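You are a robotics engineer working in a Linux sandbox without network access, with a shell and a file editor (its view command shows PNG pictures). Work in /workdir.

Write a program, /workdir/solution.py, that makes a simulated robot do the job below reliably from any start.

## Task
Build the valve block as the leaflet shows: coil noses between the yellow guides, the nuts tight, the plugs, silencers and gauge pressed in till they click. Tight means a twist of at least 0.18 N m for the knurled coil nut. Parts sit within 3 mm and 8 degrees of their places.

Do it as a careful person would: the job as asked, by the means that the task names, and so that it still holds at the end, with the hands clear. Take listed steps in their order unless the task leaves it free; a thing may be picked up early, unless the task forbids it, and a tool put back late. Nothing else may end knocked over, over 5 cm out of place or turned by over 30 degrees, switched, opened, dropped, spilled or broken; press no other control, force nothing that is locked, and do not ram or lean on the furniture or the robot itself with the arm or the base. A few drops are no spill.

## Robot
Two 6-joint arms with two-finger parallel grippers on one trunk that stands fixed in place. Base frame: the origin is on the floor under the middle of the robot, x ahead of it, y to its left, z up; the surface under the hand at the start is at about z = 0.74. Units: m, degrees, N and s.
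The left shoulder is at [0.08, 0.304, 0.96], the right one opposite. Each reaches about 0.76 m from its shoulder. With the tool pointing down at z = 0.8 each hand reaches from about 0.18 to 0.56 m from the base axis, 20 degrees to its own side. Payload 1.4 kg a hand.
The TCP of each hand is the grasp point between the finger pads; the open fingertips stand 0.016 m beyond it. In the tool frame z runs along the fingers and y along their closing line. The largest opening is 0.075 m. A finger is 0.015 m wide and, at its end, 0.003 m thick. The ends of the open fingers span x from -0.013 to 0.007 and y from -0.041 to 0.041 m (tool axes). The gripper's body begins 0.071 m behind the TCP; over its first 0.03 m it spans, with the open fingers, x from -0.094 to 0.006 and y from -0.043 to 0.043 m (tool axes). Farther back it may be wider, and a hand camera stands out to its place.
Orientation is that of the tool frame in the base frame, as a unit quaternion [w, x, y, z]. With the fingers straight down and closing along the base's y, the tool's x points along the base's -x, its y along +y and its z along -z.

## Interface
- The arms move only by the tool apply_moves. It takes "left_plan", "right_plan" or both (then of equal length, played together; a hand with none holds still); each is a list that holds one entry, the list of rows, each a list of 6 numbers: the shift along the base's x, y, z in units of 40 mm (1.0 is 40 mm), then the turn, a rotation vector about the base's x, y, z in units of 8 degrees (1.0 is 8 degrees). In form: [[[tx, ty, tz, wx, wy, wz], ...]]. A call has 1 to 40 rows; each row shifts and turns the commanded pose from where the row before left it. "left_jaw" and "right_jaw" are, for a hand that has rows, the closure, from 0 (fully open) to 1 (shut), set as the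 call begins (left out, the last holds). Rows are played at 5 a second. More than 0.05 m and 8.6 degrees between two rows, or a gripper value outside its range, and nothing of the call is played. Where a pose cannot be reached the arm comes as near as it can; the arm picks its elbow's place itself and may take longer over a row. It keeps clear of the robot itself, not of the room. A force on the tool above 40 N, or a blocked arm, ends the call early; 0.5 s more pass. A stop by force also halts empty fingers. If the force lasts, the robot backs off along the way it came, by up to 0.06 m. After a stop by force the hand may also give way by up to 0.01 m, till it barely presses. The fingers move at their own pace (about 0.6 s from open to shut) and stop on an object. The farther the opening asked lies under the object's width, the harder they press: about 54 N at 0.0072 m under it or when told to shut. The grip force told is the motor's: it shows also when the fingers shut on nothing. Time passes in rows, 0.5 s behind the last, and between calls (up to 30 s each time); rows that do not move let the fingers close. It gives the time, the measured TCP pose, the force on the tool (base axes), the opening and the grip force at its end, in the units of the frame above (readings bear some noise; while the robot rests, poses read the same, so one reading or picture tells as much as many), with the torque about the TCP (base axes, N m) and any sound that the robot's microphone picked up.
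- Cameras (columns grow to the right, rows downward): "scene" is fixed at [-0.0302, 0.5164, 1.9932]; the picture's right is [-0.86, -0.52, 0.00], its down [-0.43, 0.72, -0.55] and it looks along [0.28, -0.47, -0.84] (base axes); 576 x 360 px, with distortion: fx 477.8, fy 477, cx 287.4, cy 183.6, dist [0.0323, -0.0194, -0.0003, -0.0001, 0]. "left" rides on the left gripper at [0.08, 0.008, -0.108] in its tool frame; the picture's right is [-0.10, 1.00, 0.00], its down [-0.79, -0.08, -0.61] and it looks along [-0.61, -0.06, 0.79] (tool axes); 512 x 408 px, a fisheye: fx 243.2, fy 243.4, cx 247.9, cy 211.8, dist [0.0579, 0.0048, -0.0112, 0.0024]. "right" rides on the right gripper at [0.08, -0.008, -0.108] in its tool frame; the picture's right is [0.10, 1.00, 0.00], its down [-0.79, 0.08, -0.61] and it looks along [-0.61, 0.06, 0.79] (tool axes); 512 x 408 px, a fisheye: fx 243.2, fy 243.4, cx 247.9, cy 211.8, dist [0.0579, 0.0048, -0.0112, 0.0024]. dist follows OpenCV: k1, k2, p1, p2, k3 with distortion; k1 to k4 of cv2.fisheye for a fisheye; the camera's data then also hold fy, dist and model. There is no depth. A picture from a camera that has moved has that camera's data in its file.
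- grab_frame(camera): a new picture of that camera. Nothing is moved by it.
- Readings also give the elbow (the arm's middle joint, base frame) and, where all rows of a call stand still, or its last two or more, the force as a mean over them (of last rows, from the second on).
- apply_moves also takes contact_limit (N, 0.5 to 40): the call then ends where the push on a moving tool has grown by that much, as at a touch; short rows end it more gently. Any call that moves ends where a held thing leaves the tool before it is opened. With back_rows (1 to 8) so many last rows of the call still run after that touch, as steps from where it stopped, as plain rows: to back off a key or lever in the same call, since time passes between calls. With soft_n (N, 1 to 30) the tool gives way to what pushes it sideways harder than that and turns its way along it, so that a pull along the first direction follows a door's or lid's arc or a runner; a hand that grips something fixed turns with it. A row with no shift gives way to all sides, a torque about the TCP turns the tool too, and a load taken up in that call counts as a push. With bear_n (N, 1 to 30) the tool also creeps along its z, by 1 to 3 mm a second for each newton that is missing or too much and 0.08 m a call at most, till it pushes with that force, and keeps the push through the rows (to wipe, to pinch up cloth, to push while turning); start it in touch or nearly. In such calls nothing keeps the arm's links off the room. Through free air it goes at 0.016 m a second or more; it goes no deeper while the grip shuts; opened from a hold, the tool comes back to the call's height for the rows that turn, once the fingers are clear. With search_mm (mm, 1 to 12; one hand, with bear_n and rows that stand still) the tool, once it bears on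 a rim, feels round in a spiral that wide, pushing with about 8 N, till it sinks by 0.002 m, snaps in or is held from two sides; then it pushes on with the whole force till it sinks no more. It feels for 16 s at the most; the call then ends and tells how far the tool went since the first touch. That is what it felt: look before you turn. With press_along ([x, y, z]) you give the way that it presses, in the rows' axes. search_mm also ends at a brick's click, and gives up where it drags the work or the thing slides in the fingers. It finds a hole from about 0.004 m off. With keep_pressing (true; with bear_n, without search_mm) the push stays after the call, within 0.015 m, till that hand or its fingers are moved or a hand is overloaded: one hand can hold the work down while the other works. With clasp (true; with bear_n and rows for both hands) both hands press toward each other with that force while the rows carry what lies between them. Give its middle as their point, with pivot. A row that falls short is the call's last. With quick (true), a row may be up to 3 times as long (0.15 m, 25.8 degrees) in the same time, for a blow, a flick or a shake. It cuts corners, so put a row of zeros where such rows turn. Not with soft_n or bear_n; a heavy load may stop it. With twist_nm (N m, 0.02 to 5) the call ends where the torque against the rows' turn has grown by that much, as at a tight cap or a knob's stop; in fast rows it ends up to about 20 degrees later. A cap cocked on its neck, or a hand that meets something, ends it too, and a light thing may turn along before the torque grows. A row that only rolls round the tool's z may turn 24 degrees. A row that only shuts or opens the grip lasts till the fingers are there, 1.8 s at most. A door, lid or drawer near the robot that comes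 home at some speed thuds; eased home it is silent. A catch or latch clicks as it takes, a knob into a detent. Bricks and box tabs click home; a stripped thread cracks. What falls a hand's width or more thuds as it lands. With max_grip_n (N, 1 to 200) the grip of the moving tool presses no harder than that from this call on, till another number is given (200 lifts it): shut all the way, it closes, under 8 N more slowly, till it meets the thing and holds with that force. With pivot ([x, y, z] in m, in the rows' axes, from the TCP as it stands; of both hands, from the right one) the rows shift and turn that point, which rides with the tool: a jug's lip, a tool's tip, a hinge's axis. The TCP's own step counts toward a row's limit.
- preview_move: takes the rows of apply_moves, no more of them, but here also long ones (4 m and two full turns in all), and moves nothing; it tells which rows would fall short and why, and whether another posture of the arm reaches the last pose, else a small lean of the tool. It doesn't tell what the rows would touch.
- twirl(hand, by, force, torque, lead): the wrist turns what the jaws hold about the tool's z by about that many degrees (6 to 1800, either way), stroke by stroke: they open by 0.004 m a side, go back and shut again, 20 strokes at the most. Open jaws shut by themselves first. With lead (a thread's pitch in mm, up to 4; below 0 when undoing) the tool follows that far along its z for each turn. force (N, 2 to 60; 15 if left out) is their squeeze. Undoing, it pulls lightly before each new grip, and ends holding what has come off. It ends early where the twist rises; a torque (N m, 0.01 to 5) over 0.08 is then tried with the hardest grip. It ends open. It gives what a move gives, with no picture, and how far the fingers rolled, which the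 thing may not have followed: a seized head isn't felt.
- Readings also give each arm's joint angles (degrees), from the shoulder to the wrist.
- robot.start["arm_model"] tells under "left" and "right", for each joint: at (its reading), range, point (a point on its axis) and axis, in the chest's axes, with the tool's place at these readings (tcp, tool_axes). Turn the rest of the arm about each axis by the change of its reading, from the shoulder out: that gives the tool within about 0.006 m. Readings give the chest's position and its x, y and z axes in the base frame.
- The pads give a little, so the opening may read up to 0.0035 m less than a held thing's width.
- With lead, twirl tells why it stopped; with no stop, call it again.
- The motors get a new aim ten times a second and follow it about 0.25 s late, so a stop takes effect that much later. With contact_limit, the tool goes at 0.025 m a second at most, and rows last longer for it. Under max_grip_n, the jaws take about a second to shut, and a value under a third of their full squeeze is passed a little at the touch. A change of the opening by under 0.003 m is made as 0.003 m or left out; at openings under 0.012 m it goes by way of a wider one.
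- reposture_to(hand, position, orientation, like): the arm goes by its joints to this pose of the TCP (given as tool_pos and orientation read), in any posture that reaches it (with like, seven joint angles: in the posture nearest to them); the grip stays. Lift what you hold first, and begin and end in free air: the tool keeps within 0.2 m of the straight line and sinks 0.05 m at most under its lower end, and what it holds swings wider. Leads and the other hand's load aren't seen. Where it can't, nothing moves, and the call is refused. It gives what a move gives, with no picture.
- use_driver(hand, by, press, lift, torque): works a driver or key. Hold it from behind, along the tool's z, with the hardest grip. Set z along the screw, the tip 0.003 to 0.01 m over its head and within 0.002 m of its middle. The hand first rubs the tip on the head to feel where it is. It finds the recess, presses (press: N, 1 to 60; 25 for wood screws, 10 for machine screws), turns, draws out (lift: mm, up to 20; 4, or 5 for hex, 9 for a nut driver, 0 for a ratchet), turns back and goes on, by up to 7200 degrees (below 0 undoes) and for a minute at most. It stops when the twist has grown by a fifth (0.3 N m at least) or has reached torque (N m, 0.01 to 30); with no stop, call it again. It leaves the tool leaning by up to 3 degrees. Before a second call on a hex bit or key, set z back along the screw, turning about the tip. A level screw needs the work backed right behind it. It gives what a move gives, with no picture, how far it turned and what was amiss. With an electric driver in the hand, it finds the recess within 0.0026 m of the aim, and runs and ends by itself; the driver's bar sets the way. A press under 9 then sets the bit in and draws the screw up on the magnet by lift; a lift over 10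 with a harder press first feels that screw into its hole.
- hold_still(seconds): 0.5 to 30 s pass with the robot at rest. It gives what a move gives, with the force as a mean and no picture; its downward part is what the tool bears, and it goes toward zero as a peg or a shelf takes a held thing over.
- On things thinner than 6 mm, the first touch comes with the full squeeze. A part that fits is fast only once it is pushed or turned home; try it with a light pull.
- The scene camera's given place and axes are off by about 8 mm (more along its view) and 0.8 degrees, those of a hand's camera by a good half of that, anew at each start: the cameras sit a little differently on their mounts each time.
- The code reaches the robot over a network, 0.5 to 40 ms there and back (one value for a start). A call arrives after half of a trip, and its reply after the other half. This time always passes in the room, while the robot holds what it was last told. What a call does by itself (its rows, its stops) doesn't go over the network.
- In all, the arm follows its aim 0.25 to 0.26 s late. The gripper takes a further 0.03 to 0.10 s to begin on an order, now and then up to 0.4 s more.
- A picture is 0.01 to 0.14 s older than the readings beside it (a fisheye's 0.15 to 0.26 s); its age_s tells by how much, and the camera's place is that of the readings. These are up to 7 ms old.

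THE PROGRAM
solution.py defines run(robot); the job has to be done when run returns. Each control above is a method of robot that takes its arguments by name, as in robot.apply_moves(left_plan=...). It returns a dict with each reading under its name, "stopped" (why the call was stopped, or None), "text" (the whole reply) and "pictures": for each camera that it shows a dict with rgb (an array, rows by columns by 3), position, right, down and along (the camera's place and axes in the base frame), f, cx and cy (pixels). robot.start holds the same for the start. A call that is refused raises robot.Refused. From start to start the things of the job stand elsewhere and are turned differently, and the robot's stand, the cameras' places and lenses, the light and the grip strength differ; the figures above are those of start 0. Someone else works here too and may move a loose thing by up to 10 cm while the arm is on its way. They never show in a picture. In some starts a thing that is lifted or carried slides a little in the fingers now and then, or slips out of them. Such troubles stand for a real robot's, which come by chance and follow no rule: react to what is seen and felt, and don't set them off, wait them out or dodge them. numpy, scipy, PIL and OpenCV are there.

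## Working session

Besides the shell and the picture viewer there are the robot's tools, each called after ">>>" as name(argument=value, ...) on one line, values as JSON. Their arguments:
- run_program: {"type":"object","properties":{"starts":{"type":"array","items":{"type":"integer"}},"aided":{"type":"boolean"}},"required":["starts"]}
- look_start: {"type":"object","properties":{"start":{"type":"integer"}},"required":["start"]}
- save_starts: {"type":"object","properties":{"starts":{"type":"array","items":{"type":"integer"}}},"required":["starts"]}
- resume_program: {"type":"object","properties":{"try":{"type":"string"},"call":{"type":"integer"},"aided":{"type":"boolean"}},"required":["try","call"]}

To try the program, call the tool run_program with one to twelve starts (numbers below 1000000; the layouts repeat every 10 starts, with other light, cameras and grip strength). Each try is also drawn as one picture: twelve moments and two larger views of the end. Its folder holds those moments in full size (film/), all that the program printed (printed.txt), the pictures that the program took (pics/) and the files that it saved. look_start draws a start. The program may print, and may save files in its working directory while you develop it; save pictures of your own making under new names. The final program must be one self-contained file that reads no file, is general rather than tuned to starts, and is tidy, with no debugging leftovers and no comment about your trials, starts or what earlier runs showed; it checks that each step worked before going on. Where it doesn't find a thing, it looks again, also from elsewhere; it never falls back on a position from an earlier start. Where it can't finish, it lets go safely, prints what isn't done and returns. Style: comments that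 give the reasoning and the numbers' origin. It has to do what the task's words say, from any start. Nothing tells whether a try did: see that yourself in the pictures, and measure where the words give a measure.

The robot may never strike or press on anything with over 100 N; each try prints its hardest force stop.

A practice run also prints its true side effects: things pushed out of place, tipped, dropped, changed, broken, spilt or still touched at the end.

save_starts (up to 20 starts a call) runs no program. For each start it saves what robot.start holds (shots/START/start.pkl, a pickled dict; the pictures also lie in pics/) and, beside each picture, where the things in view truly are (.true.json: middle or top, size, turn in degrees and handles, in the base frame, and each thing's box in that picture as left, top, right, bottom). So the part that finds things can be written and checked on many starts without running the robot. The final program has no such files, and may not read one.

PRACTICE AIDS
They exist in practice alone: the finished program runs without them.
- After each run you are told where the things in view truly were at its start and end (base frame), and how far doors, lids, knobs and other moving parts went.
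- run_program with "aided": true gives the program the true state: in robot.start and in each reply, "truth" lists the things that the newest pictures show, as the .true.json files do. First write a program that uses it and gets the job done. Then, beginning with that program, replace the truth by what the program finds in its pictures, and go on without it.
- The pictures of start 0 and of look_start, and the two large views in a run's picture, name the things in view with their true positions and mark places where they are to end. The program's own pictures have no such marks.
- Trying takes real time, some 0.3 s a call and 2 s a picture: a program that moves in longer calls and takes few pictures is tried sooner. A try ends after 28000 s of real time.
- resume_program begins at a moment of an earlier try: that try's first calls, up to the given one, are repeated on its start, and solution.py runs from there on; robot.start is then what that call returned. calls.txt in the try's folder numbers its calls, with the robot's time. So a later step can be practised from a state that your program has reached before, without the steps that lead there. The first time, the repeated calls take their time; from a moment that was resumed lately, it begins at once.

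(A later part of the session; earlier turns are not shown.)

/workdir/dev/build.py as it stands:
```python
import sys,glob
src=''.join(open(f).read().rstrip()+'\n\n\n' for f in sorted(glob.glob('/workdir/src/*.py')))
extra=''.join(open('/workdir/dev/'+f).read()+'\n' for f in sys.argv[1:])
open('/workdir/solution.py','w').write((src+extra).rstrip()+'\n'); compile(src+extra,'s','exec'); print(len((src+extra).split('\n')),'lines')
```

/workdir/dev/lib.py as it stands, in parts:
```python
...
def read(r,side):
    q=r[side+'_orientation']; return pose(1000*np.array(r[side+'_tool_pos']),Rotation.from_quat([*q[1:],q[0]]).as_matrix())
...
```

```bash
cd /workdir && cat src/50_arm.py src/80_job.py
```

```text
# ---------------------------------------------------------------------------
# Moving an arm.  In plain rows the joints act as known springs, so a force can
# be set by where the command is put.
# ---------------------------------------------------------------------------

class Trouble(Exception):
    """A step did not come off; the job looks again and plans anew."""


class Unreachable(Trouble):
    """No pose or way was found, and nothing has moved."""


# N mm per rad, from the force read while a hand was led against the bench.
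JOINT_STIFFNESS = np.array([80, 80, 80, 10, 10, 10]) * 1000.0
FULL_SQUEEZE = 200      # this number lifts the limit on the grip
# Steps of the joints that move the tool by about 25 mm.  A stretched arm whose pitch joints
# go much faster than this to a row overshoots, and its hand dips by up to 25 mm.
PACE = np.array([3, 3, 4, 5, 6, 8]) * DEG


def hand_down(azimuth, tilt):
    """The tool's axes with a level closing line, the fingers tilted from straight down toward an azimuth."""
    return rotation(UP * azimuth) @ rotation((0, -tilt, 0)) @ np.diag([-1.0, 1.0, -1.0])


class Arm:
    def __init__(self, robot, side):
        self.robot, self.side = robot, side
        self.mirror = 1 if side == "right" else -1
        model = robot.start["arm_model"][side]
        self.shoulder = 1000 * (np.array(robot.start["chest position"]) + (*model["point"][0][:2], model["point"][1][2]))
        # The part in the fingers, and its pose in the tool frame: now, and as it was taken.
        self.held, self.grip, self.first_grip = None, None, None
        self.gain, self.heard = None, ""
        self._read(robot.start)
        self.first_picture = robot.start["pictures"][side]
        self.calibration = Calibration(self.shoulder, inverse(self.reading) @ View(self.first_picture).pose)
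        self.rebase()

    def _call(self, control, **arguments):
        try:
            reply = control(**arguments)
        except self.robot.Refused as refusal:
            raise Trouble(f"refused: {refusal}") from None
        self._read(reply)
        return reply

    def _read(self, reply):
        w, x, y, z = reply[self.side + "_orientation"]
        self.reading = pose(1000 * np.array(reply[self.side + "_tool_pos"]), Rotation.from_quat([x, y, z, w]).as_matrix())
        self.q = joints_for(self.shoulder, self.reading)
        self.opening = 1000 * reply[self.side + "_width"]
        self.force = np.array(reply[self.side + "_wrist_force"])
        self.joint_angles = reply[self.side + "_joint angles"]
        self.heard += " ".join(line for line in reply["text"].splitlines() if line.startswith("heard"))
        if self.held:
            self.held.pose = self.tool @ self.grip

    def rebase(self):
        """Rows are steps from the command, which is not told; sending the arm to where it is makes it known."""
        self.command = self.reading
        x, y, z, w = Rotation.from_matrix(self.command[:3, :3]).as_quat()
        self._call(self.robot.reposture_to, hand=self.side, position=list(self.command[:3, 3] / 1000),
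                   orientation=[w, x, y, z], like=self.joint_angles)

    @property
    def tool(self):
        return self.calibration.tool(self.q)

    @property
    def slide(self):
        """How far the held part has come down in the fingers."""
        return (self.tool @ self.first_grip)[2, 3] - (self.tool @ self.grip)[2, 3]

    @property
    def aim(self):
        """The commanded joint angles."""
        return joints_for(self.shoulder, self.command)

    def play(self, path, opening=None, **options):
        """Command these joint angles, one set to a row; too long a step is split.

        Gives False where a limit on the twist ended the move; any other stop is trouble.
        """
        poses, path = [self.command], within_limits(np.array(path))
        for goal, turns in zip(forward(self.shoulder, path)[0], np.diff(path, axis=0, prepend=[self.aim])):
            start, step = poses[-1], difference(goal, poses[-1])
            count = int(max(norm(step[:3]) / 45, norm(step[3:]) / (8.4 * DEG), *np.abs(turns / PACE)[1:4])) + 1
            poses += [blend(start, goal, (k + 1) / count) for k in range(count)]
        if opening is not None:
            options[self.side + "_jaw"] = float(np.clip(1 - opening / FULL_OPENING, 0, 1))
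        for first in range(0, len(poses) - 1, 40):
            batch = poses[first:first + 41]
            rows = [(difference(b, a) / np.repeat([40, 8 * DEG], 3)).round(7).tolist() for a, b in zip(batch, batch[1:])]
            reply = self._call(self.robot.apply_moves, **{self.side + "_plan": [rows]}, **options)
            # A row that falls short ends the call too.
            stopped = reply["stopped"] or "out of reach" * ("out of reach" in reply["text"])
            self.command = batch[-1]
            if stopped:
                self.rebase()
            # No part is as thin as 10 mm where it is held.
            if self.held and self.opening < 10:
                self.held.state, self.held = "lost", None
                raise Trouble("the part slipped out of the fingers")
            if stopped and "torque grew" in stopped:
                return False
            if stopped:
                raise Trouble(stopped)
        return True

    def set_opening(self, opening, squeeze=FULL_SQUEEZE):
        self.play([self.q], opening, max_grip_n=squeeze)

    def line(self, *goals, step=10.0):
        """Joint angles along straight lines from the tool's pose through these, `step` mm apart."""
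        start, tools = self.tool, []
        for goal in goals:
            way = difference(goal, start)
            count = int(max(norm(way[:3]), 200 * norm(way[3:])) / step) + 1
            tools += [blend(start, goal, (k + 1) / count) for k in range(count)]
            start = goal
        return self.calibration.joints(np.array(tools))

    def glide(self, *goals, step=10.0, opening=None):
        """The two still rows at the end make the force that is read a mean."""
        path = self.line(*goals, step=step)
        self.play([*path, path[-1], path[-1]], opening)

    def settle(self, goal, point, across, along, tries=5):
        """Bring a point of the tool frame within these distances (level, upright) of its goal.

        The joints stick and slip by about a millimetre, so this takes a few goes; to
        correct the whole miss at each would make the hand swing up and down.
        """
        for _ in range(tries):
            miss = carry(goal, point) - carry(self.tool, point)
            if norm(miss[:2]) < across and abs(miss[2]) < along:
                return
            strain = np.clip(self.aim - self.q, -0.8 * DEG, 0.8 * DEG)
            self.play([self.q + strain + 0.7 * (self.calibration.joints(goal) - self.q)] * 4)

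    def bearing(self, q, force):
        """The command at which the held part's foot, at joint angles q, pushes down with this force."""
        tool, points, axes = forward(self.shoulder, q + self.calibration.error[:6])
        return q - force * jacobian(points, axes, carry(tool, self.grip[:3, 3]))[2] / JOINT_STIFFNESS

    def press(self, goal, force, step=2.0):
        """Lower the held part to this pose of the tool, push with a force, and ease off to 2 N.

        The joints that move it sideways keep their strain, so that they stay put.
        """
        path = self.line(goal, step=step) + np.clip(self.aim - self.q, -0.3 * DEG, 0.3 * DEG) * (1, 0, 0, 0, 1, 1)
        forces = [*np.linspace(0, force, int(force / 4) + 3)[1:], force, force, force, force / 2 + 1, 2, 2]
        self.play([*path, *(self.bearing(path[-1], f) for f in forces)])

    def holds_fast(self):
        """Whether the held part stays down under a light pull: 14 mm of command, about 6 N."""
        q, start = self.q, self.tool[2, 3]
        pull = 14 / (self.calibration.tool(self.bearing(q, -1))[2, 3] - start)
        self.play([self.bearing(q, -share * pull) for share in (0.2, 0.4, 0.6, 0.8, 1, 1, 1)])
        fast = self.tool[2, 3] - start < 3.5
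        self.play([self.q] * 2)
        return fast

    def feel_in(self, force, reach):
        """Let the robot feel for the hole under the held part and push it in with this force."""
        down = -UP @ (self.calibration.local @ self.calibration.base)[:3, :3]
        self._call(self.robot.apply_moves, **{self.side + "_plan": [[[0] * 6] * 3]}, bear_n=force, search_mm=reach,
                   press_along=down.tolist())
        self.rebase()

    def picture(self):
        """A picture is up to 0.26 s older than the readings, so the arm must first have come to rest."""
        for _ in range(6):
            before = self.reading
            self._call(self.robot.hold_still, seconds=0.5)
            if norm(difference(self.reading, before)[:3]) < 0.8:
                break
        return self.robot.grab_frame(camera=self.side)["pictures"][self.side]

    def meet_camera(self, pictures):
        """Learn the camera's colours from a picture of the bench, and its place from the open fingers."""
        self.gain = View(pictures[0]).gain
        self.calibration.mount = find_mount([self.first_picture, *pictures], self.calibration.mount, self.mirror)

    def view(self, picture, q, opening):
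        """The picture, with its camera where the calibration puts it."""
        view = View(picture, self.gain)
        hide_hand(view, self.calibration.mount, opening)
        view.q = q
        view.pose, view.covariance = self.calibration.camera(q)
        return view
# ---------------------------------------------------------------------------
# The job.
# ---------------------------------------------------------------------------

NUT_WIDTH = GRIPS["nut"][0].width


class Job:
    def __init__(self, robot):
        self.world = World()
        self.arms = [Arm(robot, side) for side in ("left", "right")]
        self.working = None
        self.detours = itertools.cycle([(0, 0, 0), (-30, 60, 0), (0, 190, 5)])

    # ----- getting about

    def park(self, arm):
        """Fold the arm to its own side, clear of a wall at the bench's end."""
        right, left = self.world.bench_sides()
        out = np.clip((-right if arm.mirror > 0 else left) - 170, 300, 520) - abs(arm.shoulder[1])
        azimuth = -arm.mirror * np.arcsin(out / 270)
        place = arm.shoulder + (270 * np.cos(azimuth), 270 * np.sin(azimuth), 30)
        arm.play(way(self.world, arm, pose(place, hand_down(azimuth, 15 * DEG)), arm.opening))

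    def go(self, arm, goal, opening=None):
        for other in self.arms:
            if other is not arm and self.working is not arm and self.working in (None, other):
                self.park(other)
        self.working = arm
        arm.play(way(self.world, arm, goal, max(opening or 0, arm.opening)), opening)

    def nearest_arm(self, point):
        return min(self.arms, key=lambda arm: norm(point - arm.shoulder) - 60 * (arm is self.working))

    def look_at(self, point, distance, side=0, slope=5):
        arm = self.nearest_arm(point)
        self.go(arm, viewpoint(self.world, arm, point, distance, side, slope), FULL_OPENING)
        return self.world.look(arm)

    # ----- finding things

    def survey(self):
        """Look over the bench from high up; nothing is known yet, so the hands stay 250 mm above it."""
        world, self.working = self.world, None
        # Each repeat looks from somewhat elsewhere.
        aside = next(self.detours)

        def move(arm, x, y, tilt):
            goal = joints_for(arm.shoulder, pose((x, -arm.mirror * y, 1005), hand_down(arm.mirror * (300 - y) / 1200, tilt * DEG)))
            arm.play([*joint_line(arm.q, goal), goal], FULL_OPENING)

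        shots = {arm: [] for arm in self.arms}
        for arm in self.arms:
            move(arm, 400, 300, 10)
            shots[arm].append((arm.picture(), arm.q))
        views = []
        for stop in ((420, 70, 15), (340, 130, 5), (500, 160, 28), (380, -20, 25)):
            for arm in self.arms:
                if arm.calibration.sightings and len(world.holders) == len(STOCK):
                    continue
                move(arm, *np.add(stop, aside))
                shots[arm].append((arm.picture(), arm.q))
                move(arm, 400, 300, 10)
                if arm.gain is None:
                    arm.meet_camera([picture for picture, _ in shots[arm]])
                for picture, q in shots[arm][::-1]:
                    view = arm.view(picture, q, FULL_OPENING)
                    if world.anchor(arm, view, q) or arm.calibration.sightings:
                        world.map_bench(view)
                        views.append(view)
                shots[arm] = []
            if views:
                world.find_leaflet(views)
            for view in views:
                world.find_holders(view)
        if not all(arm.calibration.sightings for arm in self.arms) or len(world.holders) < len(STOCK):
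            world.decoys.clear()
            raise Trouble("the manifold and its two holders are not all to be seen")

    def inspect(self, holder):
        """Look at a holder from up to three sides, till it and its parts are known."""
        world = self.world
        for side in (0, 45, -45):
            view, _ = self.look_at(holder.position + UP * 20, 230, side)
            if holder.name not in STOCK:
                world.find_holder(view, holder, holder.pose, np.arange(0, 180, 7.5) * DEG, 60)
                world.find_stock(view, holder)
                world.name_holder(holder)
                # With its parts and nests known, the holder tells the camera's height far better.
                world.track(self.working, view)
            world.find_stock(view, holder)
            if holder.state != "doubtful" and holder.name in STOCK and not world.unseen(holder):
                return
        if holder.name not in STOCK:
            world.holders.remove(holder)
            world.decoys.append(holder)
            raise Trouble("what was taken for a holder shows no parts")
        for kind in world.unseen(holder):
            world.parts.append(Body(kind, SHAPES[kind], holder.pose, "lost"))

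    def take_stock(self):
        if len(self.world.holders) < len(STOCK) or not all(arm.calibration.sightings for arm in self.arms):
            self.survey()
        for holder in self.world.holders:
            self.inspect(holder)

    def hunt(self, part):
        """Look for a lost part on a seat under it, then round where it was, from three sides, and then all over the bench."""
        world, last, start = self.world, part.position * (1, 1, 0) + BENCH_TOP * UP, part.pose
        for seat in world.seats(part.name):
            if norm(seat[:2, 3] - last[:2]) < 25 and world.vacant(part, seat):
                with contextlib.suppress(Unreachable):
                    if self.examine(part, seat[:3, 3] + UP * (part.shape.height / 2 + 4)):
                        return
        right, left = world.bench_sides()
        spots = [np.array([x, y, BENCH_TOP]) for x in (300, 470, 640) for y in np.arange(max(right, -700) + 100, min(left, 700), 180)]
< truncated lines 310-363 >
...{part.name}")
        # Closing, the pads centre the part and set it square to them.
        off = as_six(inverse(arm.tool) @ part.pose @ grip.tool) * (1, 0, 1, 0, 1, 0)
        arm.held, arm.heard, part.state = part, "", "held"
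        arm.grip = arm.first_grip = nudge(off) @ inverse(grip.tool)
        start = arm.tool
        arm.glide(shifted(start, UP * 26), step=5)
        # Fingers that pinch the nest too lift the holder, whose edge weighs 4.5 N and holds the arm back.
        if arm.tool[2, 3] - start[2, 3] < 11 or arm.force[2] < -3.8:
            arm.glide(start, step=4)
            self.let_go(arm, "placed" if world.at_seat(part) else "loose")
            raise Trouble(f"the {part.name} is caught")
        if world.over_manifold(part.middle):
            arm.glide(shifted(start, UP * 50), step=5)      # clear of a stem

    def let_go(self, arm, state):
        arm.set_opening(arm.opening + GAP + 1)
        arm.held.state, arm.held = state, None
        arm.glide(shifted(arm.tool, UP * 35), step=8)

    def carry_to(self, arm, place, rise, turn=0):
        """Bring the held part over the place, turned whichever way round suits the arm; gives that pose.

        A round part is set so that the arm can go on turning it clockwise by `turn` degrees.
        """
        part = arm.held
        places = alike(part.name, place)
        cost = awkwardness(self.world, arm, places @ inverse(arm.grip), arm.opening + 1, [part], rise)
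        cost = cost + sum(np.isinf(np.roll(cost, k + 1)) for k in range(turn // 10))
        place = places[np.where(np.isfinite(cost), cost, 100 - slack(arm, places @ inverse(arm.grip))).argmin()]
        self.go(arm, shifted(place, UP * rise) @ inverse(arm.grip))
        self.world.look(arm)
        return place

    def set_down(self, arm, place):
        place = self.carry_to(arm, place, 20)
        arm.press(place @ inverse(arm.grip), 3, step=4)
        part = arm.held
        self.let_go(arm, "loose")
        part.pose = at_level(part.shape, part.pose, BENCH_TOP)

    def set_aside(self, arm):
        """Put the held part on the bare bench, lying as it is held; how it comes to rest has to be seen afterwards."""
        part = arm.held
        places = np.array([at_level(part.shape, spot @ upright(0, 0, 0, a * DEG) @ pose(matrix=part.pose[:3, :3]), BENCH_TOP + rise)
                           for rise in (0, 6) for spot in free_spots(self.world, [arm]) for a in range(0, 360, 15)])
        cost = awkwardness(self.world, arm, places @ inverse(arm.grip), arm.opening + 1, [part], 20)
        self.set_down(arm, places[(cost + np.linspace(0, 3, len(cost))).argmin()])
        part.state = "lost"

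    def fetch(self, kind, seat):
        """Get a part of this kind into a hand that can bring it to the seat; gives that arm."""
        world = self.world
        for _ in range(10):
            for holder in world.holders:
                if holder.state == "doubtful" and kind in STOCK[holder.name]:
                    self.inspect(holder)
            for part in world.parts:
                if (part.name, part.state) == (kind, "lost"):
                    self.hunt(part)
            # A part that fell on the manifold is in the way and comes first; elsewhere, fallen ones come last.
            parts = [part for part in world.loose(kind) if world.over_manifold(part.middle)] or world.loose(kind)
            fallen = [part for part in parts if not stands(part.pose)]
            plan = (plan_leg(world, self.arms, [part for part in parts if part not in fallen], seat)
                    or plan_leg(world, self.arms, [part for part in fallen if not world.crowded(part)], seat)
                    or plan_rescue(world, self.arms, fallen or parts))
            if plan is None:
                # The parts may not lie as they are thought to, so they are looked for anew.
                for part in parts:
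                    part.state = "lost"
                raise Trouble(f"no grip brings a {kind} to its place")
            arm, part, place, grip, goal = plan
            self.take(arm, part, grip, place)
            if goal is seat:
                return arm
            if goal is None:
                self.set_aside(arm)
            else:
                self.set_down(arm, goal)
                part.state = "lost" if part in fallen else "loose"
        raise Trouble(f"no {kind} could be fetched")

    # ----- fitting

    def insert(self, arm, seat):
        """Set the held part on its stem or in its port, and push it home; gives the seat as the part is turned."""
        part, world = arm.held, self.world
        rim, inside, push = ENTRY[part.name]
        seat = self.carry_to(arm, seat, rim + 14, 90 * (part.name == "nut"))
        ahead = unit(np.cross(arm.tool[:3, 1], UP))

        def above(rise, forth=0.0, turn=0.0):
            return shifted(seat @ upright(0, 0, 0, turn), UP * rise + forth * ahead) @ inverse(arm.grip)

        def height():
            return part.position[2] - seat[2, 3]

        # The pads centre the part, so a miss is likeliest along them.
        for attempt, forth in enumerate((0, 0, 2, -2, 4, -4)):
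            arm.glide(shifted(arm.tool, UP * max(0, rim + 2 - height())), above(rim + 4, forth), step=3)
            world.look(arm)
            if arm.slide < 9:
                arm.settle(above(rim + 3, forth), arm.grip[:3, 3], 0.6, 1.5)
                # A part that stops far above the rim already stands on it, and has slid unseen.
                arm.grip = shifted(arm.grip, (height() - rim) * (height() > rim + 12) * -arm.tool[2, :3])
            if arm.slide >= 9:
                raise Trouble(f"the {part.name} hangs from the fingertips")
            arm.press(above(rim - 3, forth), push)
            if attempt and height() > inside:
                arm.feel_in(max(push, 8), 4)
                arm.press(shifted(arm.tool, -UP), push)
            if self.start_nut(arm) if part.name == "nut" else (world.at_seat(part) and height() <= inside or "snap" in arm.heard):
                break
        else:
            raise Trouble(f"the {part.name} does not go in")
        if part.name == "coil":
            # A nose that lands on a guide stays 8.7 mm too high, and is turned off it.
            for turn in (0, 4, -4, 8, -8):
                arm.press(above(0, turn=turn * DEG), 8, step=4)
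                if height() < 4.5:
                    break
            else:
                raise Trouble("the coil does not go down")
        elif part.name != "nut":
            for attempt, force in enumerate((14, 20, 26, 20, 30)):
                if "snap" in arm.heard:
                    break
                if attempt == 3:
                    # A part that is held askew jams in its port; let go, it stands straight, and is gripped so.
                    arm.set_opening(arm.opening + GAP)
                    arm.settle(above(1), ORIGIN, 1, 1.5)
                    arm.set_opening(0)
                arm.press(above(0), force, step=4)
            if "snap" not in arm.heard:
                raise Trouble(f"the {part.name} does not click")
        return seat

    def start_nut(self, arm):
        """Turn the held nut as far as the arm goes; True if its thread then holds it."""
        nut = arm.held
        tools = np.array([turned(arm.tool, -UP * a * DEG, nut.position) for a in range(0, 130, 8)])
        count = np.r_[np.isfinite(awkwardness(self.world, arm, tools[1:], arm.opening + 1, [nut], 8)), False].argmin()
        path = arm.calibration.joints(tools[:count + 1])
        arm.play([*(arm.bearing(q, 3) for q in path), path[-1], path[-1]])
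        return arm.holds_fast()

    def strokes(self, nut, seat):
        """The arm, and its hand's poses, for the longest clockwise stroke round a nut.

        Held 3 mm higher than for carrying, the pads stay off the coil and meet the nut all the way down.
        """
        best = (-np.inf, None, None)
        for arm, grip in itertools.product(self.arms, GRIPS["nut"]):
            tools = np.array([upright(*seat[:3, 3] + 3 * UP, -a * DEG) for a in range(0, 360, 8)]) @ grip.tool
            able = np.isfinite(awkwardness(self.world, arm, tools, grip.width, [nut], 8))
            for first in np.flatnonzero(able & ~np.roll(able, 1)):
                count = np.roll(able, -first).argmin()
                stroke = np.roll(tools, -first, 0)[:count]
                merit = count * np.cos(grip.tilt * DEG) * (1.3 if arm is self.working else 1)
                best = max(best, (merit / (1 + mishaps_near(self.world, stroke).max()), arm, stroke), key=lambda entry: entry[0])
        if best[1] is None or len(best[2]) < 3:
            raise Trouble("no hand can turn the nut")
        return best[1:]

    def turn_nut(self, arm, seat, tool, angles, squeeze, torque):
        """One stroke from this pose and back; gives the angle at which the torque was reached, or None."""
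        for rise in (0, 3):
            arm.settle(shifted(tool, UP * rise), ORIGIN, 2, 1.5)
            arm.set_opening(0, squeeze)
            # Fingers that close on the coil's top edge stay wider, and would take it for a tight nut.
            if -3 < arm.opening - NUT_WIDTH < 0.7:
                break
            arm.set_opening(NUT_WIDTH + GAP)
            self.world.look(arm)
        else:
            raise Trouble("the fingers missed the nut")
        arm.play([arm.q] * 2)
        start = arm.tool
        path = arm.calibration.joints(np.array([turned(start, -UP * a * DEG, seat[:3, 3]) for a in angles]))
        free = arm.play([*path, path[-1]], twist_nm=torque)
        angle = -yaw_of(arm.tool @ inverse(start)) / DEG
        angle = wrap(angle - 150, 360) + 150
        arm.set_opening(NUT_WIDTH + GAP)
        back = [turned(tool, -UP * a * DEG, seat[:3, 3]) for a in (*np.arange(angle, 0, -8), 0, 0, 0)]
        arm.play(arm.calibration.joints(np.array(back)))
        return None if free else angle

    def tighten(self, nut, seat):
        """Run the nut down its six turns with a light grip, then pull it up slowly with the hardest."""
        arm, tools = self.strokes(nut, seat)
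        sweep = 8 * (len(tools) - 1)
        # The stroke begins near a joint's limit, so the hand comes and goes where it can rise straight.
        door = (slack(arm, pose(UP * 30) @ tools) > DEG).argmax()
        self.go(arm, shifted(tools[door], UP * 30), NUT_WIDTH + GAP)
        self.world.look(arm)
        arm.glide(*tools[door::-1], step=7)
        for stroke in range(8 * 360 // sweep + 3):
            if self.turn_nut(arm, seat, tools[0], np.arange(8, sweep + 1, 8), 25, 0.15) is not None:
                # Twice the 0.18 N m asked for, as the reading is rough; the pads slip from about 0.45 N m on.
                for torque in (0.38, 0.38, 0.38, 0.3):
                    angle = self.turn_nut(arm, seat, tools[0], np.arange(1.5, min(sweep, 30), 1.5), FULL_SQUEEZE, torque)
                    if angle is not None and angle < 4:
                        arm.glide(*tools[:door + 1], shifted(tools[door], UP * 35), step=8)
                        return
            if stroke % 3 == 2:
                self.world.look(arm)
        raise Trouble("the nut does not get tight")

    def check_seat(self, part, seat, highest):
        """Check that a part that was let go sits on its seat, and no more than this high over it."""
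        for side in (None, 50, -50):
            view, _ = self.world.look(self.working) if side is None else self.look_at(part.middle, 200, side)
            best = (MATCHED, None)
            for rise in (0, 4, 8):
                part.pose = shifted(seat, UP * rise)
                share, _, _ = fit(view, self.world.scene(), {part: spread((0.2, 0.2, 3), (0.3, 0.3, 3))}, reaches=(5, 3, 2, 1.5))
                best = max(best, (share[part], part.pose), key=lambda entry: entry[0])
            part.pose = seat if best[1] is None else best[1]
            if best[1] is not None and part.position[2] - seat[2, 3] < highest:
                return
        part.state = "lost"
        raise Trouble(f"the {part.name} is not on its seat")

    def fit_part(self, kind, seat):
        part = next((part for part in self.world.parts if (part.name, part.state) == (kind, "placed")), None)
        if part:
            seat = turned_like(kind, seat, part.pose)
        else:
            arm = self.fetch(kind, seat)
            part, seat = arm.held, self.insert(arm, seat)
            self.let_go(arm, "placed")
        if kind == "nut":
            self.check_seat(part, seat, ENTRY[kind][0] + 3)
            self.tighten(part, seat)
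        self.check_seat(part, seat, 3)
        part.state = "home"

    def recover(self):
        """Get the working hand empty and clear."""
        arm = self.working
        if arm.held and self.world.at_seat(arm.held) and (arm.holds_fast() if arm.held.name == "nut" else "snap" in arm.heard):
            self.let_go(arm, "placed")
        elif arm.held:
            arm.glide(shifted(arm.tool, UP * 45), step=6)
            self.set_aside(arm)
        else:
            arm.set_opening(min(arm.opening + GAP, FULL_OPENING))
            arm.glide(shifted(arm.tool, UP * 30), step=8)

    def persist(self, step, *arguments, tries=12):
        """Do a step, clearing up and beginning it anew after trouble."""
        for attempt in range(tries):
            try:
                if self.working and (attempt or self.working.held):
                    self.recover()
                return step(*arguments)
            # A fit to a poor picture may also fail in its arithmetic.
            except (Trouble, ValueError, cv2.error) as trouble:
                self.note(trouble)
                self.world.mishaps += [self.working.tool] if self.working else []
        raise Trouble("a step failed again and again")

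    def build(self):
        world = self.world
        for kind in SEATS:
            # The seat that is hardest to reach comes first, while its neighbours are still empty.
            model = Body(kind, SHAPES[kind], np.eye(4))
            for seat in sorted(world.seats(kind), key=lambda seat: -seat_costs(world, self.arms, model, seat, GRIPS[kind]).min()):
                self.persist(self.fit_part, kind, seat)

    def withdraw(self):
        if self.working:
            self.park(self.working)

    def note(self, trouble):
        print("Trouble:", trouble)


def run(robot):
    job = Job(robot)
    for steps in ((job.take_stock, job.build), (job.withdraw,)):
        try:
            for step in steps:
                job.persist(step, tries=1 if step == job.build else 5)
        except Trouble as trouble:
            print("Giving up:", trouble)
    for kind, seats in SEATS.items():
        count = len(seats) - sum((part.name, part.state) == (kind, "home") for part in job.world.parts)
        if count:
            print(f"Not done: {count} of {len(seats)} {kind}s.")
```

```bash
cd /workdir && python3 dev/build.py && wc solution.py && awk '{ if (length($0) > 125) print FILENAME": "FNR": "length($0) }' src/*.py && python3 - <<'E'
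import ast,re,collections
src=open('solution.py').read()
t=ast.parse(src)
names=collections.Counter()
for n in ast.walk(t):
    if isinstance(n,ast.Name) and isinstance(n.ctx,ast.Load): names[n.id]+=1
    if isinstance(n,ast.Attribute): names[n.attr]+= isinstance(n.ctx,ast.Load)
for n in ast.walk(t):
    if isinstance(n,(ast.FunctionDef,ast.ClassDef)) and not names[n.name] and not n.name.startswith('__'): print('unused def',n.name)
    if isinstance(n,ast.Attribute) and isinstance(n.ctx,ast.Store) and not names[n.attr]: print('unused attr',n.attr)
for n in t.body:
    if isinstance(n,ast.Assign):
        for x in ast.walk(n):
            if isinstance(x,ast.Name) and isinstance(x.ctx,ast.Store) and not names[x.id]: print('unused const',x.id)
    if isinstance(n,(ast.Import,ast.ImportFrom)):
        for a in n.names:
            if not names[(a.asname or a.name).split('.')[0]]: print('unused import',a.name)
# unused locals / params
for f in ast.walk(t):
    if isinstance(f,ast.FunctionDef):
        loads={x.id for x in ast.walk(f) if isinstance(x,ast.Name) and isinstance(x.ctx,ast.Load)}
        for x in ast.walk(f):
            if isinstance(x,ast.Name) and isinstance(x.ctx,ast.Store) and x.id not in loads and x.id!='_': print('unused local',f.name,x.id)
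        for a in f.args.args:
            if a.arg not in loads and a.arg!='self': print('unused arg',f.name,a.arg)
E
grep -n -i "truth\|open(\|pickle\|debug\|trial\|aided\|practice" solution.py
```

```text
2218 lines
  2215  14922 116471 solution.py
src/25_search.py: 15: 128
src/45_hand.py: 70: 127
src/45_hand.py: 74: 128
src/60_world.py: 13: 135
src/60_world.py: 20: 131
src/60_world.py: 37: 126
src/60_world.py: 99: 126
src/60_world.py: 188: 127
src/60_world.py: 196: 129
src/60_world.py: 222: 132
src/60_world.py: 232: 132
src/60_world.py: 271: 129
src/60_world.py: 342: 130
src/60_world.py: 346: 134
src/60_world.py: 381: 138
src/70_plan.py: 49: 130
src/70_plan.py: 72: 132
src/80_job.py: 49: 131
src/80_job.py: 108: 126
src/80_job.py: 116: 134
src/80_job.py: 117: 131
src/80_job.py: 214: 132
src/80_job.py: 281: 130
src/80_job.py: 329: 129
src/80_job.py: 385: 129
src/80_job.py: 410: 127
src/80_job.py: 437: 130
unused def run
unused def on_level
unused const _
1190:            trials = best + span * np.stack(np.meshgrid(*(np.linspace(-1, 1, n) for n in (21, 21, 7))), -1).reshape(-1, 3)
1191:            places, score = np.array([upright(x, y, BENCH_TOP, yaw) for x, y, yaw in trials]), 0
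1198:            best = trials[score.argmax()]
```

```bash
cd /workdir && cat src/10_geom.py src/20_vision.py
```

```text
import contextlib
import functools
import itertools

import cv2
import numpy as np
from scipy.linalg import block_diag
from scipy.spatial.transform import Rotation

# ---------------------------------------------------------------------------
# Geometry.  Lengths are in mm and poses are 4x4 matrices; metres appear only
# where the robot is spoken to.
# ---------------------------------------------------------------------------

ORIGIN, UP = np.zeros(3), np.array([0.0, 0.0, 1.0])
DEG = np.pi / 180


def rotation(vector):
    return cv2.Rodrigues(np.asarray(vector, float))[0]


def rotation_vector(matrix):
    return Rotation.from_matrix(matrix).as_rotvec()


def pose(position=(0, 0, 0), matrix=None):
    out = np.eye(4)
    out[:3, 3] = position
    if matrix is not None:
        out[:3, :3] = matrix
    return out


def upright(x, y, z, yaw=0.0):
    return pose((x, y, z), rotation(UP * yaw))


def inverse(p):
    return np.linalg.inv(p)


def carry(p, points):
    return np.asarray(points, float) @ p[:3, :3].T + p[:3, 3]


def nudge(six):
    """The pose of a shift (first three) and a rotation vector (last three)."""
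    return pose(six[:3], rotation(six[3:6]))


def as_six(p):
    return np.r_[p[:3, 3], rotation_vector(p[:3, :3])]


def shifted(p, shift):
    return pose(shift) @ p


def turned(p, vector, about):
    """The pose p, turned by a rotation vector about a point (outer frame)."""
    r = rotation(vector)
    return pose(about - r @ about, r) @ p


def moved(p, six):
    """The pose p, shifted and turned about its own origin along the outer axes."""
    return pose(p[:3, 3] + six[:3], rotation(six[3:6]) @ p[:3, :3])


def difference(p, q):
    """The six numbers that move q to p."""
    return np.r_[p[:3, 3] - q[:3, 3], rotation_vector(p[:3, :3] @ q[:3, :3].T)]


def blend(p, q, share):
    """The pose this share of the straight way from p to q."""
    return moved(p, share * difference(q, p))


def yaw_of(p):
    return np.arctan2(p[1, 0] - p[0, 1], p[0, 0] + p[1, 1])


def lean_of(p):
    return np.arccos(np.clip(p[2, 2], -1, 1))


def wrap(angle, period=2 * np.pi):
    return (angle + period / 2) % period - period / 2


def norm(v):
    return np.linalg.norm(v, axis=-1)


def unit(v):
    return v / np.maximum(norm(v), 1e-9)[..., None]


# ---------------------------------------------------------------------------
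# Pictures, and things modelled as boxes and upright cylinders.
# ---------------------------------------------------------------------------

# Measured in pictures balanced on the bench top: each material's colour (RGB) from above
# and as a wall, and the spread of its tones (see `tones`).
COLOURS = {
    "bench": ((108, 145, 176), (108, 145, 176), (0.22, 0.04, 0.02)),
    "alu": ((140, 145, 149), (71, 79, 83), (0.25, 0.04, 0.02)),
    "steel": ((102, 112, 116), (65, 72, 75), (0.3, 0.06, 0.02)),
    "plate": ((65, 70, 74), (37, 50, 62), (0.22, 0.04, 0.02)),
    "grey": ((110, 117, 125), (55, 64, 70), (0.22, 0.04, 0.02)),
    "black": ((48, 51, 54), (18, 21, 23), (0.22, 0.05, 0.02)),
    "hole": ((8, 8, 7), (8, 8, 7), (0.3, 0.35, 0.1)),
    "yellow": ((165, 141, 70), (76, 69, 32), (0.28, 0.2, 0.07)),
    "brass": ((120, 105, 55), (59, 53, 29), (0.28, 0.25, 0.08)),
    "blue": ((54, 84, 156), (16, 31, 62), (0.28, 0.2, 0.03)),
    "orange": ((192, 106, 51), (105, 58, 29), (0.22, 0.22, 0.06)),
    "white": ((198, 204, 206), (122, 132, 133), (0.22, 0.04, 0.02)),
    "label": ((130, 135, 138), (71, 77, 80), (0.3, 0.04, 0.02)),
    "lamp": ((185, 173, 127), (185, 173, 127), (0.25, 0.2, 0.05)),
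}
MATERIALS = list(COLOURS)
PALETTE, WALL_PALETTE, TONE_SPREAD = (np.array(column, float) for column in zip(*COLOURS.values()))
# Brightness and two colour differences; colour edges are the most telling ones.
OPPONENT = np.array([[0.33, 0.34, 0.33], [0.8, 0.0, -0.8], [-0.5, 1.0, -0.5]])
QUARTER_TURN = np.array([[0.0, 1.0], [-1.0, 0.0]])


class View:
    """One picture with its lens; `pose` is the camera's place in the world."""

    def __init__(self, picture, gain=None):
        self.focal = np.array([picture["f"], picture["fy"]])
        self.centre = np.array([picture["cx"], picture["cy"]])
        self.dist = np.array(picture["dist"], float)
        self.pose = pose(1000 * np.array(picture["position"]), Rotation.from_matrix(
            np.c_[picture["right"], picture["down"], picture["along"]]).as_matrix())
        rgb = picture["rgb"].astype(np.float32)
        rows, columns = np.indices(rgb.shape[:2])
        # The fisheye's corners are black beyond this radius.
        self.free = np.hypot(columns - self.centre[0], rows - self.centre[1]) < 276
        self.gain = self._balance(rgb) if gain is None else gain
        self.rgb = cv2.GaussianBlur(rgb, (0, 0), 0.6) * self.gain
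        self.image = self.rgb @ OPPONENT.T.astype(np.float32)

    def _balance(self, rgb):
        """Gains that give the bench, the largest bluish area, its standard colour."""
        pixels = cv2.blur(rgb, (5, 5))[::4, ::4][self.free[::4, ::4]] + 1
        blueness = np.log(pixels[:, 2] / pixels[:, 0])
        light = pixels[:, 2] > 0.5 * np.percentile(pixels[:, 2], 80)
        bench = pixels[light & (np.abs(blueness - np.percentile(blueness[light], 85)) < 0.12)]
        return (PALETTE[0] / np.median(bench[bench[:, 2] >= np.median(bench[:, 2])], axis=0)).astype(np.float32)

    def _bent(self, angle):
        k, square = self.dist, angle * angle
        return angle * (1 + square * (k[0] + square * (k[1] + square * (k[2] + square * k[3]))))

    def project_local(self, points):
        radius = np.maximum(np.hypot(points[..., 0], points[..., 1]), 1e-9)
        angle = np.minimum(np.arctan2(radius, points[..., 2]), 1.4)
        return points[..., :2] * (self._bent(angle) / radius)[..., None] * self.focal + self.centre

    def project(self, points):
        return self.project_local(carry(inverse(self.pose), points))

    def rays(self, pixels):
        """World directions of these pixels."""
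        flat = (np.asarray(pixels, float) - self.centre) / self.focal
        radius = np.maximum(norm(flat), 1e-9)
        angles = np.linspace(0, 1.4, 400)
        angle = np.interp(radius, self._bent(angles), angles)
        local = np.concatenate([flat * (np.sin(angle) / radius)[..., None], np.cos(angle)[..., None]], -1)
        return local @ self.pose[:3, :3].T

    def on_level(self, pixels, height):
        rays = self.rays(pixels)
        eye = self.pose[:3, 3]
        return eye + rays * ((height - eye[2]) / np.minimum(rays[..., 2], -0.02))[..., None]

    def sees(self, pixels):
        """Whether these pixels lie in the picture and are not hidden by the hand."""
        u, v = np.rint(pixels[..., 0]).astype(int), np.rint(pixels[..., 1]).astype(int)
        rows, columns = self.free.shape
        inside = (u >= 2) & (u < columns - 2) & (v >= 2) & (v < rows - 2)
        return inside & self.free[np.clip(v, 0, rows - 1), np.clip(u, 0, columns - 1)]

    def sample(self, pixels, image=None):
        image = self.image if image is None else image
        flat = pixels.reshape(-1, 2).astype(np.float32)
        # cv2.remap wants a map with short sides.
        grid = np.resize(flat, (len(flat) // 1024 + 1, 1024, 2))
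        values = cv2.remap(image, grid, None, cv2.INTER_LINEAR, borderMode=cv2.BORDER_REPLICATE)
        return values.reshape(-1, *image.shape[2:])[:len(flat)].reshape(*pixels.shape[:-1], *image.shape[2:])


def box(x, y, z, material):
    return (False, (x[0], y[0], z[0]), (x[1], y[1], z[1]), material)


def slab(x, y, half_x, half_y, z, material):
    return box((x - half_x, x + half_x), (y - half_y, y + half_y), z, material)


def rod(x, y, radius, z, material):
    return (True, (x - radius, y - radius, z[0]), (x + radius, y + radius, z[1]), material)


def mark(height):
    """The z range of a flat marking, such as the mouth of a bore."""
    return (height - 0.05, height + 0.05)


class Shape:
    """A union of boxes and upright cylinders."""

    def __init__(self, solids):
        self.round = np.array([s[0] for s in solids])
        self.low = np.array([s[1] for s in solids], float)
        self.high = np.array([s[2] for s in solids], float)
        self.material = np.array([MATERIALS.index(s[3]) for s in solids])
        self.middle, self.half = (self.low + self.high) / 2, (self.high - self.low) / 2
        self.height = self.high[:, 2].max()
        self.radius = np.where(self.round, norm(self.middle[:, :2]) + self.half[:, 0],
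                               norm(np.abs(self.middle[:, :2]) + self.half[:, :2])).max()
        self.bound = np.hypot(self.radius, self.height / 2)
        self.corners = np.array(list(itertools.product(*zip(self.low.min(0), self.high.max(0)))))
        self._lay_edges()

    def _lay_edges(self):
        """Points along all edges, as (solid, place in its unit box, direction)."""
        rows = []
        for i, half in enumerate(self.half):
            thin = half < 0.2
            if self.round[i]:
                count = int(np.clip(half[0] * 3, 12, 40))
                for a in np.arange(count) * 2 * np.pi / count:
                    rows += [(i, np.cos(a), np.sin(a), z, -np.sin(a), np.cos(a), 0) for z in (1, -1)[:2 - thin[2]]]
                continue
            for axis in np.flatnonzero(~thin):
                b, c = (axis + 1) % 3, (axis + 2) % 3
                count = int(np.clip(half[axis] * 0.7, 2, 10) + half[axis] / 8)
                for sb in (1, -1)[:2 - thin[b]]:
                    for sc in (1, -1)[:2 - thin[c]]:
                        for along in (np.arange(count) + 1) * 2 / (count + 1) - 1:
                            place = np.zeros(3)
                            place[[axis, b, c]] = along, sb, sc
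                            rows.append((i, *place, *np.eye(3)[axis]))
        self._edges = np.array(rows, float)

    def edges(self, eye):
        """Edge points with their directions, the cylinders' outlines from `eye` included."""
        rows = [self._edges]
        for i in np.flatnonzero(self.round & (self.half[:, 2] > 1)):
            to_eye = eye[:2] - self.middle[i, :2]
            spread = np.arccos(min(self.half[i, 0] / max(norm(to_eye), 1e-6), 1))
            count = int(np.clip(self.half[i, 2] * 0.8, 1, 10))
            for a in np.arctan2(to_eye[1], to_eye[0]) + np.array([-spread, spread]):
                rows.append([(i, np.cos(a), np.sin(a), z, 0, 0, 1)
                             for z in (np.arange(count) + 1) * 2 / (count + 1) - 1])
        rows = np.vstack(rows)
        solid = rows[:, 0].astype(int)
        return self.middle[solid] + rows[:, 1:4] * self.half[solid], rows[:, 4:], solid

    def cast(self, eye, rays):
        """Distance, material and surface normal where the rays first meet the shape."""
        rays = np.where(np.abs(rays) < 1e-9, 1e-9, rays)
        a, b = (self.low - eye)[None] / rays[:, None], (self.high - eye)[None] / rays[:, None]
        enter, leave = np.minimum(a, b), np.maximum(a, b)
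        if self.round.any():
            offset = eye[:2] - self.middle[self.round, :2]
            flat = (rays[:, :2] ** 2).sum(1)[:, None]
            mid = -(rays[:, :2] @ offset.T) / flat
            square = mid ** 2 - ((offset ** 2).sum(1) - self.half[self.round, 0] ** 2) / flat
            chord = np.where(square > 0, np.sqrt(np.abs(square)), -1e6)
            enter[:, self.round, :2] = (mid - chord)[..., None]
            leave[:, self.round, :2] = (mid + chord)[..., None]
        near = np.maximum(np.maximum(enter[..., 0], enter[..., 1]), enter[..., 2])
        far = np.minimum(np.minimum(leave[..., 0], leave[..., 1]), leave[..., 2])
        near[(near > far) | (near < 0)] = np.inf
        solid, each = near.argmin(1), np.arange(len(rays))
        distance = near[each, solid]
        axis = enter[each, solid].argmax(1)
        normal = -np.eye(3)[axis] * np.sign(rays)
        wall = self.round[solid] & (axis < 2) & np.isfinite(distance)
        normal[wall] = unit((eye + rays[wall] * distance[wall, None] - self.middle[solid[wall]]) * (1, 1, 0))
        return distance, self.material[solid], normal

    def depth(self, up):
        """How far the shape reaches below its origin when this direction of its own points up."""
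        level = np.where(self.round, self.half[:, 0] * norm(up[:2]), self.half[:, :2] @ np.abs(up[:2]))
        return max(0, *(level + self.half[:, 2] * abs(up[2]) - self.middle @ up))

    def clearance(self, points):
        """Distance from each point to the shape; below zero inside it."""
        if len(points) > 4000:
            return np.concatenate([self.clearance(half) for half in np.array_split(points, 2)])
        offset = np.abs(points[:, None] - self.middle)
        gap = offset - self.half
        gap[:, self.round, 0] = norm(offset[:, self.round, :2]) - self.half[self.round, 0]
        gap[:, self.round, 1] = -1e3
        return (norm(np.maximum(gap, 0)) + np.minimum(gap.max(2), 0)).min(1)


class Body:
    """A shape at a place in the world."""

    def __init__(self, name, shape, place, state="loose"):
        self.name, self.shape, self.pose, self.state = name, shape, place, state

    @property
    def position(self):
        return self.pose[:3, 3]

    @property
    def middle(self):
        return carry(self.pose, UP * self.shape.height / 2)


def cast(view, bodies, rays):
    """Distance, material, normal and body number that these rays from the camera meet."""
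    eye = view.pose[:3, 3]
    distance = np.full(len(rays), np.inf)
    material, owner = np.zeros(len(rays), int), np.full(len(rays), -1)
    normal = np.tile(UP, (len(rays), 1))
    for number, body in enumerate(bodies):
        near = np.flatnonzero(norm(np.cross(rays, body.middle - eye)) < body.shape.bound)
        if not len(near):
            continue
        turn = body.pose[:3, :3]
        d, m, n = body.shape.cast((eye - body.position) @ turn, rays[near] @ turn)
        first = d < distance[near]
        hit = near[first]
        distance[hit], material[hit], normal[hit], owner[hit] = d[first], m[first], n[first] @ turn.T, number
    return distance, material, normal, owner


def shaded(material, normal):
    """Expected colour: the light comes from above, so walls are darker than tops."""
    up = np.clip(normal[:, 2:], 0, 1)
    return PALETTE[material] * up + WALL_PALETTE[material] * (1 - up)


def visible_edges(view, body, scene):
    """The body's edge points that the camera sees, each with the colour step expected across it."""
    eye = view.pose[:3, 3]
    local, along, solid = body.shape.edges(carry(inverse(body.pose), eye))
    points = carry(body.pose, local)
    pixels = view.project(points)
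    keep = np.flatnonzero(view.sees(pixels))
    keep = keep[cast(view, scene, unit(points[keep] - eye))[0] > norm(points[keep] - eye) - 0.4]
    local, along, solid, points, pixels = local[keep], along[keep], solid[keep], points[keep], pixels[keep]
    tangent = view.project(points + 0.5 * along @ body.pose[:3, :3].T) - pixels
    across = unit(tangent) @ QUARTER_TURN
    (d0, m0, n0, _), (d1, m1, n1, _) = (cast(view, scene, view.rays(pixels + s * across)) for s in (-1.3, 1.3))
    step = (shaded(m1, n1) - shaded(m0, n0)) @ OPPONENT.T
    # Where two flush faces of one material meet there is nothing to see.
    flush = (m0 == m1) & ((n0 * n1).sum(1) > 0.9) & (np.abs(np.minimum(d0, 1e4) - np.minimum(d1, 1e4)) < 8)
    keep = ~flush & (norm(tangent) > 0.12)
    # The sign of a step between like greys depends on the lamps, so it is left open.
    step[(m0 == m1) | (norm(step) < 35)] = 0
    return local[keep], along[keep], step[keep], solid[keep]


def seek_edges(view, pixels, across, step, reach):
    """How far each expected edge lies from its pixel, along `across`, and how clear it is (0 to 1)."""
    offsets = np.arange(-np.ceil(reach) - 1.5, np.ceil(reach) + 1.6, 0.5)
    line = pixels[:, None] + offsets[:, None] * across[:, None]
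    beside = across[:, None, ::-1] * (1, -1)
    profile = sum(view.sample(line + s * beside) for s in (-1, 0, 1)) / 3
    slope = profile[:, 4:] - profile[:, :-4]
    size = norm(slope)
    agree = (slope * unit(step)[:, None]).sum(2)
    score = np.where(norm(step)[:, None] > 0, np.maximum(agree, 0) ** 2 / (size + 1e-6), 0.6 * size)
    level = (profile[:, 4:, 0] + profile[:, :-4, 0]) / 2 + 40
    left, mid, right = score[:, :-2], score[:, 1:-1], score[:, 2:]
    clear = (mid / level[:, 1:-1]) * ((mid >= left) & (mid > right) & view.sees(line[:, 3:-3]))
    best = (np.sqrt(clear) * np.exp(-0.5 * (offsets[3:-3] / (0.8 * reach)) ** 2)).argmax(1)
    at = np.arange(len(best)), best
    fine = 0.25 * (left[at] - right[at]) / np.minimum(left[at] - 2 * mid[at] + right[at], -1e-6)
    return offsets[3:-3][best] + np.clip(fine, -0.3, 0.3), np.clip((clear[at] - 0.03) / 0.15, 0, 1)


def edge_terms(view, points, along, step, reach):
    """Pixel misses of world edge points, their clearness, and pixels per mm of motion."""
    pixels = view.project(points)
    across = unit(view.project(points + 0.5 * along) - pixels) @ QUARTER_TURN
    miss, clear = seek_edges(view, pixels, across, step, reach)
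    gain = np.stack([((view.project(points + 0.1 * e) - pixels) * across).sum(1) * 10 for e in np.eye(3)], 1)
    return miss, clear, gain


def best_shift(view, scene, bodies, reach, rise=0):
    """The shift of these bodies, within `reach` and `rise`, at which their edges agree best with the picture."""
    edges = [visible_edges(view, body, scene) for body in bodies]
    points = np.vstack([carry(body.pose, edge[0]) for body, edge in zip(bodies, edges)])
    along = np.vstack([edge[1] @ body.pose[:3, :3].T for body, edge in zip(bodies, edges)])
    step = np.vstack([edge[2] for edge in edges])
    keep = np.flatnonzero(norm(step) > 0)
    keep = keep[::len(keep) // 400 + 1]
    points, along, step = points[keep], along[keep], unit(step[keep])
    across = 2.5 * unit(view.project(points + 0.5 * along) - view.project(points)) @ QUARTER_TURN
    grid = np.arange(-reach, reach + 1, 2.0)
    shifts = np.stack(np.meshgrid(grid, grid, np.arange(-rise, rise + 1, 2.0)), -1).reshape(-1, 3)
    pixels = view.project(points + shifts[:, None])
    a, b = view.sample(pixels - across), view.sample(pixels + across)
    agree = ((b - a) * step).sum(2) / ((a[..., 0] + b[..., 0]) / 2 + 40)
    score = (np.clip(agree, -0.1, 0.25) * view.sees(pixels)).sum(1)
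    # Along a lone straight edge all shifts are equally good; the least is taken.
    return shifts[((score + 1) * (1 - 0.15 * norm(shifts) / reach)).argmax()]


def robust_step(rows, miss, clear, reach, prior, offset):
    """Least squares for the edge misses, with outliers weighted down and a Gaussian prior."""
    change = np.zeros(rows.shape[1])
    for width in np.geomspace(reach, max(0.3 * reach, 0.6), 5):
        # Neighbouring points share their errors, so each counts as one of 1 px.
        weight = clear / (1 + ((miss - rows @ change) / width) ** 2) ** 2
        information = rows.T @ (rows * weight[:, None])
        change = np.linalg.solve(information + prior, rows.T @ (weight * miss) - prior @ offset)
    return change, information


def spread(shift=(0, 0, 0), degrees=(0, 0, 0), axes=np.eye(3)):
    """The covariance of a pose with these deviations along and about the given axes."""
    both = block_diag(axes, axes)
    return both @ np.diag(np.r_[np.maximum(shift, 1e-3), np.maximum(degrees, 1e-3) * DEG] ** 2) @ both.T


FIXED = spread()


def fit(view, scene, free, camera_covariance=FIXED, reaches=(6, 4, 2.5, 1.5, 1.5), earlier=()):
    """Move bodies, and the camera if it is given a covariance, till their edges match the picture.

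    `free` maps each body to be matched to the covariance of its place, in its own axes.
    With `earlier` views of the same scene, the covariance is that of all cameras together.
    Gives each body's share of edge points that were found, the number that were looked
    for, and what the picture tells about the camera's place (an information matrix).
    """
    views, bodies = [view, *earlier], list(free)
    prior = block_diag(*(np.linalg.inv(covariance) for covariance in (camera_covariance, *free.values())))
    offset = np.zeros(len(prior))
    slot = {thing: slice(6 * k, 6 * k + 6) for k, thing in enumerate(views + bodies)}
    pairs = list(itertools.product(views, bodies))
    for stage, reach in enumerate(reaches):
        if stage % 2 == 0:
            edges = [visible_edges(seer, body, scene) for seer, body in pairs]
        rows, misses, clears, weights = [], [], [], []
        for (seer, body), (local, along, step, _) in zip(pairs, edges):
            points, turn = carry(body.pose, local), body.pose[:3, :3]
            miss, clear, gain = edge_terms(seer, points, along @ turn.T, step, reach)
            row = np.zeros((len(miss), len(prior)))
            row[:, slot[seer]] = -np.c_[gain, np.cross(points - seer.pose[:3, 3], gain)]
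            row[:, slot[body]] = np.c_[gain @ turn, np.cross(local, gain @ turn)]
            # The points of one body share the errors of its model, and far points those of the lens.
            weight = np.minimum(1, 220 / norm(points - seer.pose[:3, 3])) ** 3 * min(1, 150 / max(len(miss), 1))
            rows.append(row), misses.append(miss), clears.append(clear), weights.append(weight * clear)
        change, information = robust_step(np.vstack(rows), np.concatenate(misses), np.concatenate(weights),
                                          reach, prior, offset)
        offset += change
        for seer in views:
            seer.pose = moved(seer.pose, change[slot[seer]])
        for body in bodies:
            body.pose = body.pose @ nudge(change[slot[body]])
    count = {body: len(miss) for body, miss in zip(bodies, misses)}
    share = {body: ((np.abs(miss - row @ change) < 0.9) & (clear > 0.15)).sum() / max(len(miss), 1)
             for body, row, miss, clear in zip(bodies, rows, misses, clears)}
    total = information + prior
    posterior = total[:6, :6] - total[:6, 6:] @ np.linalg.solve(total[6:, 6:], total[6:, :6])
    return share, count, posterior - np.linalg.inv(camera_covariance[:6, :6])
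```

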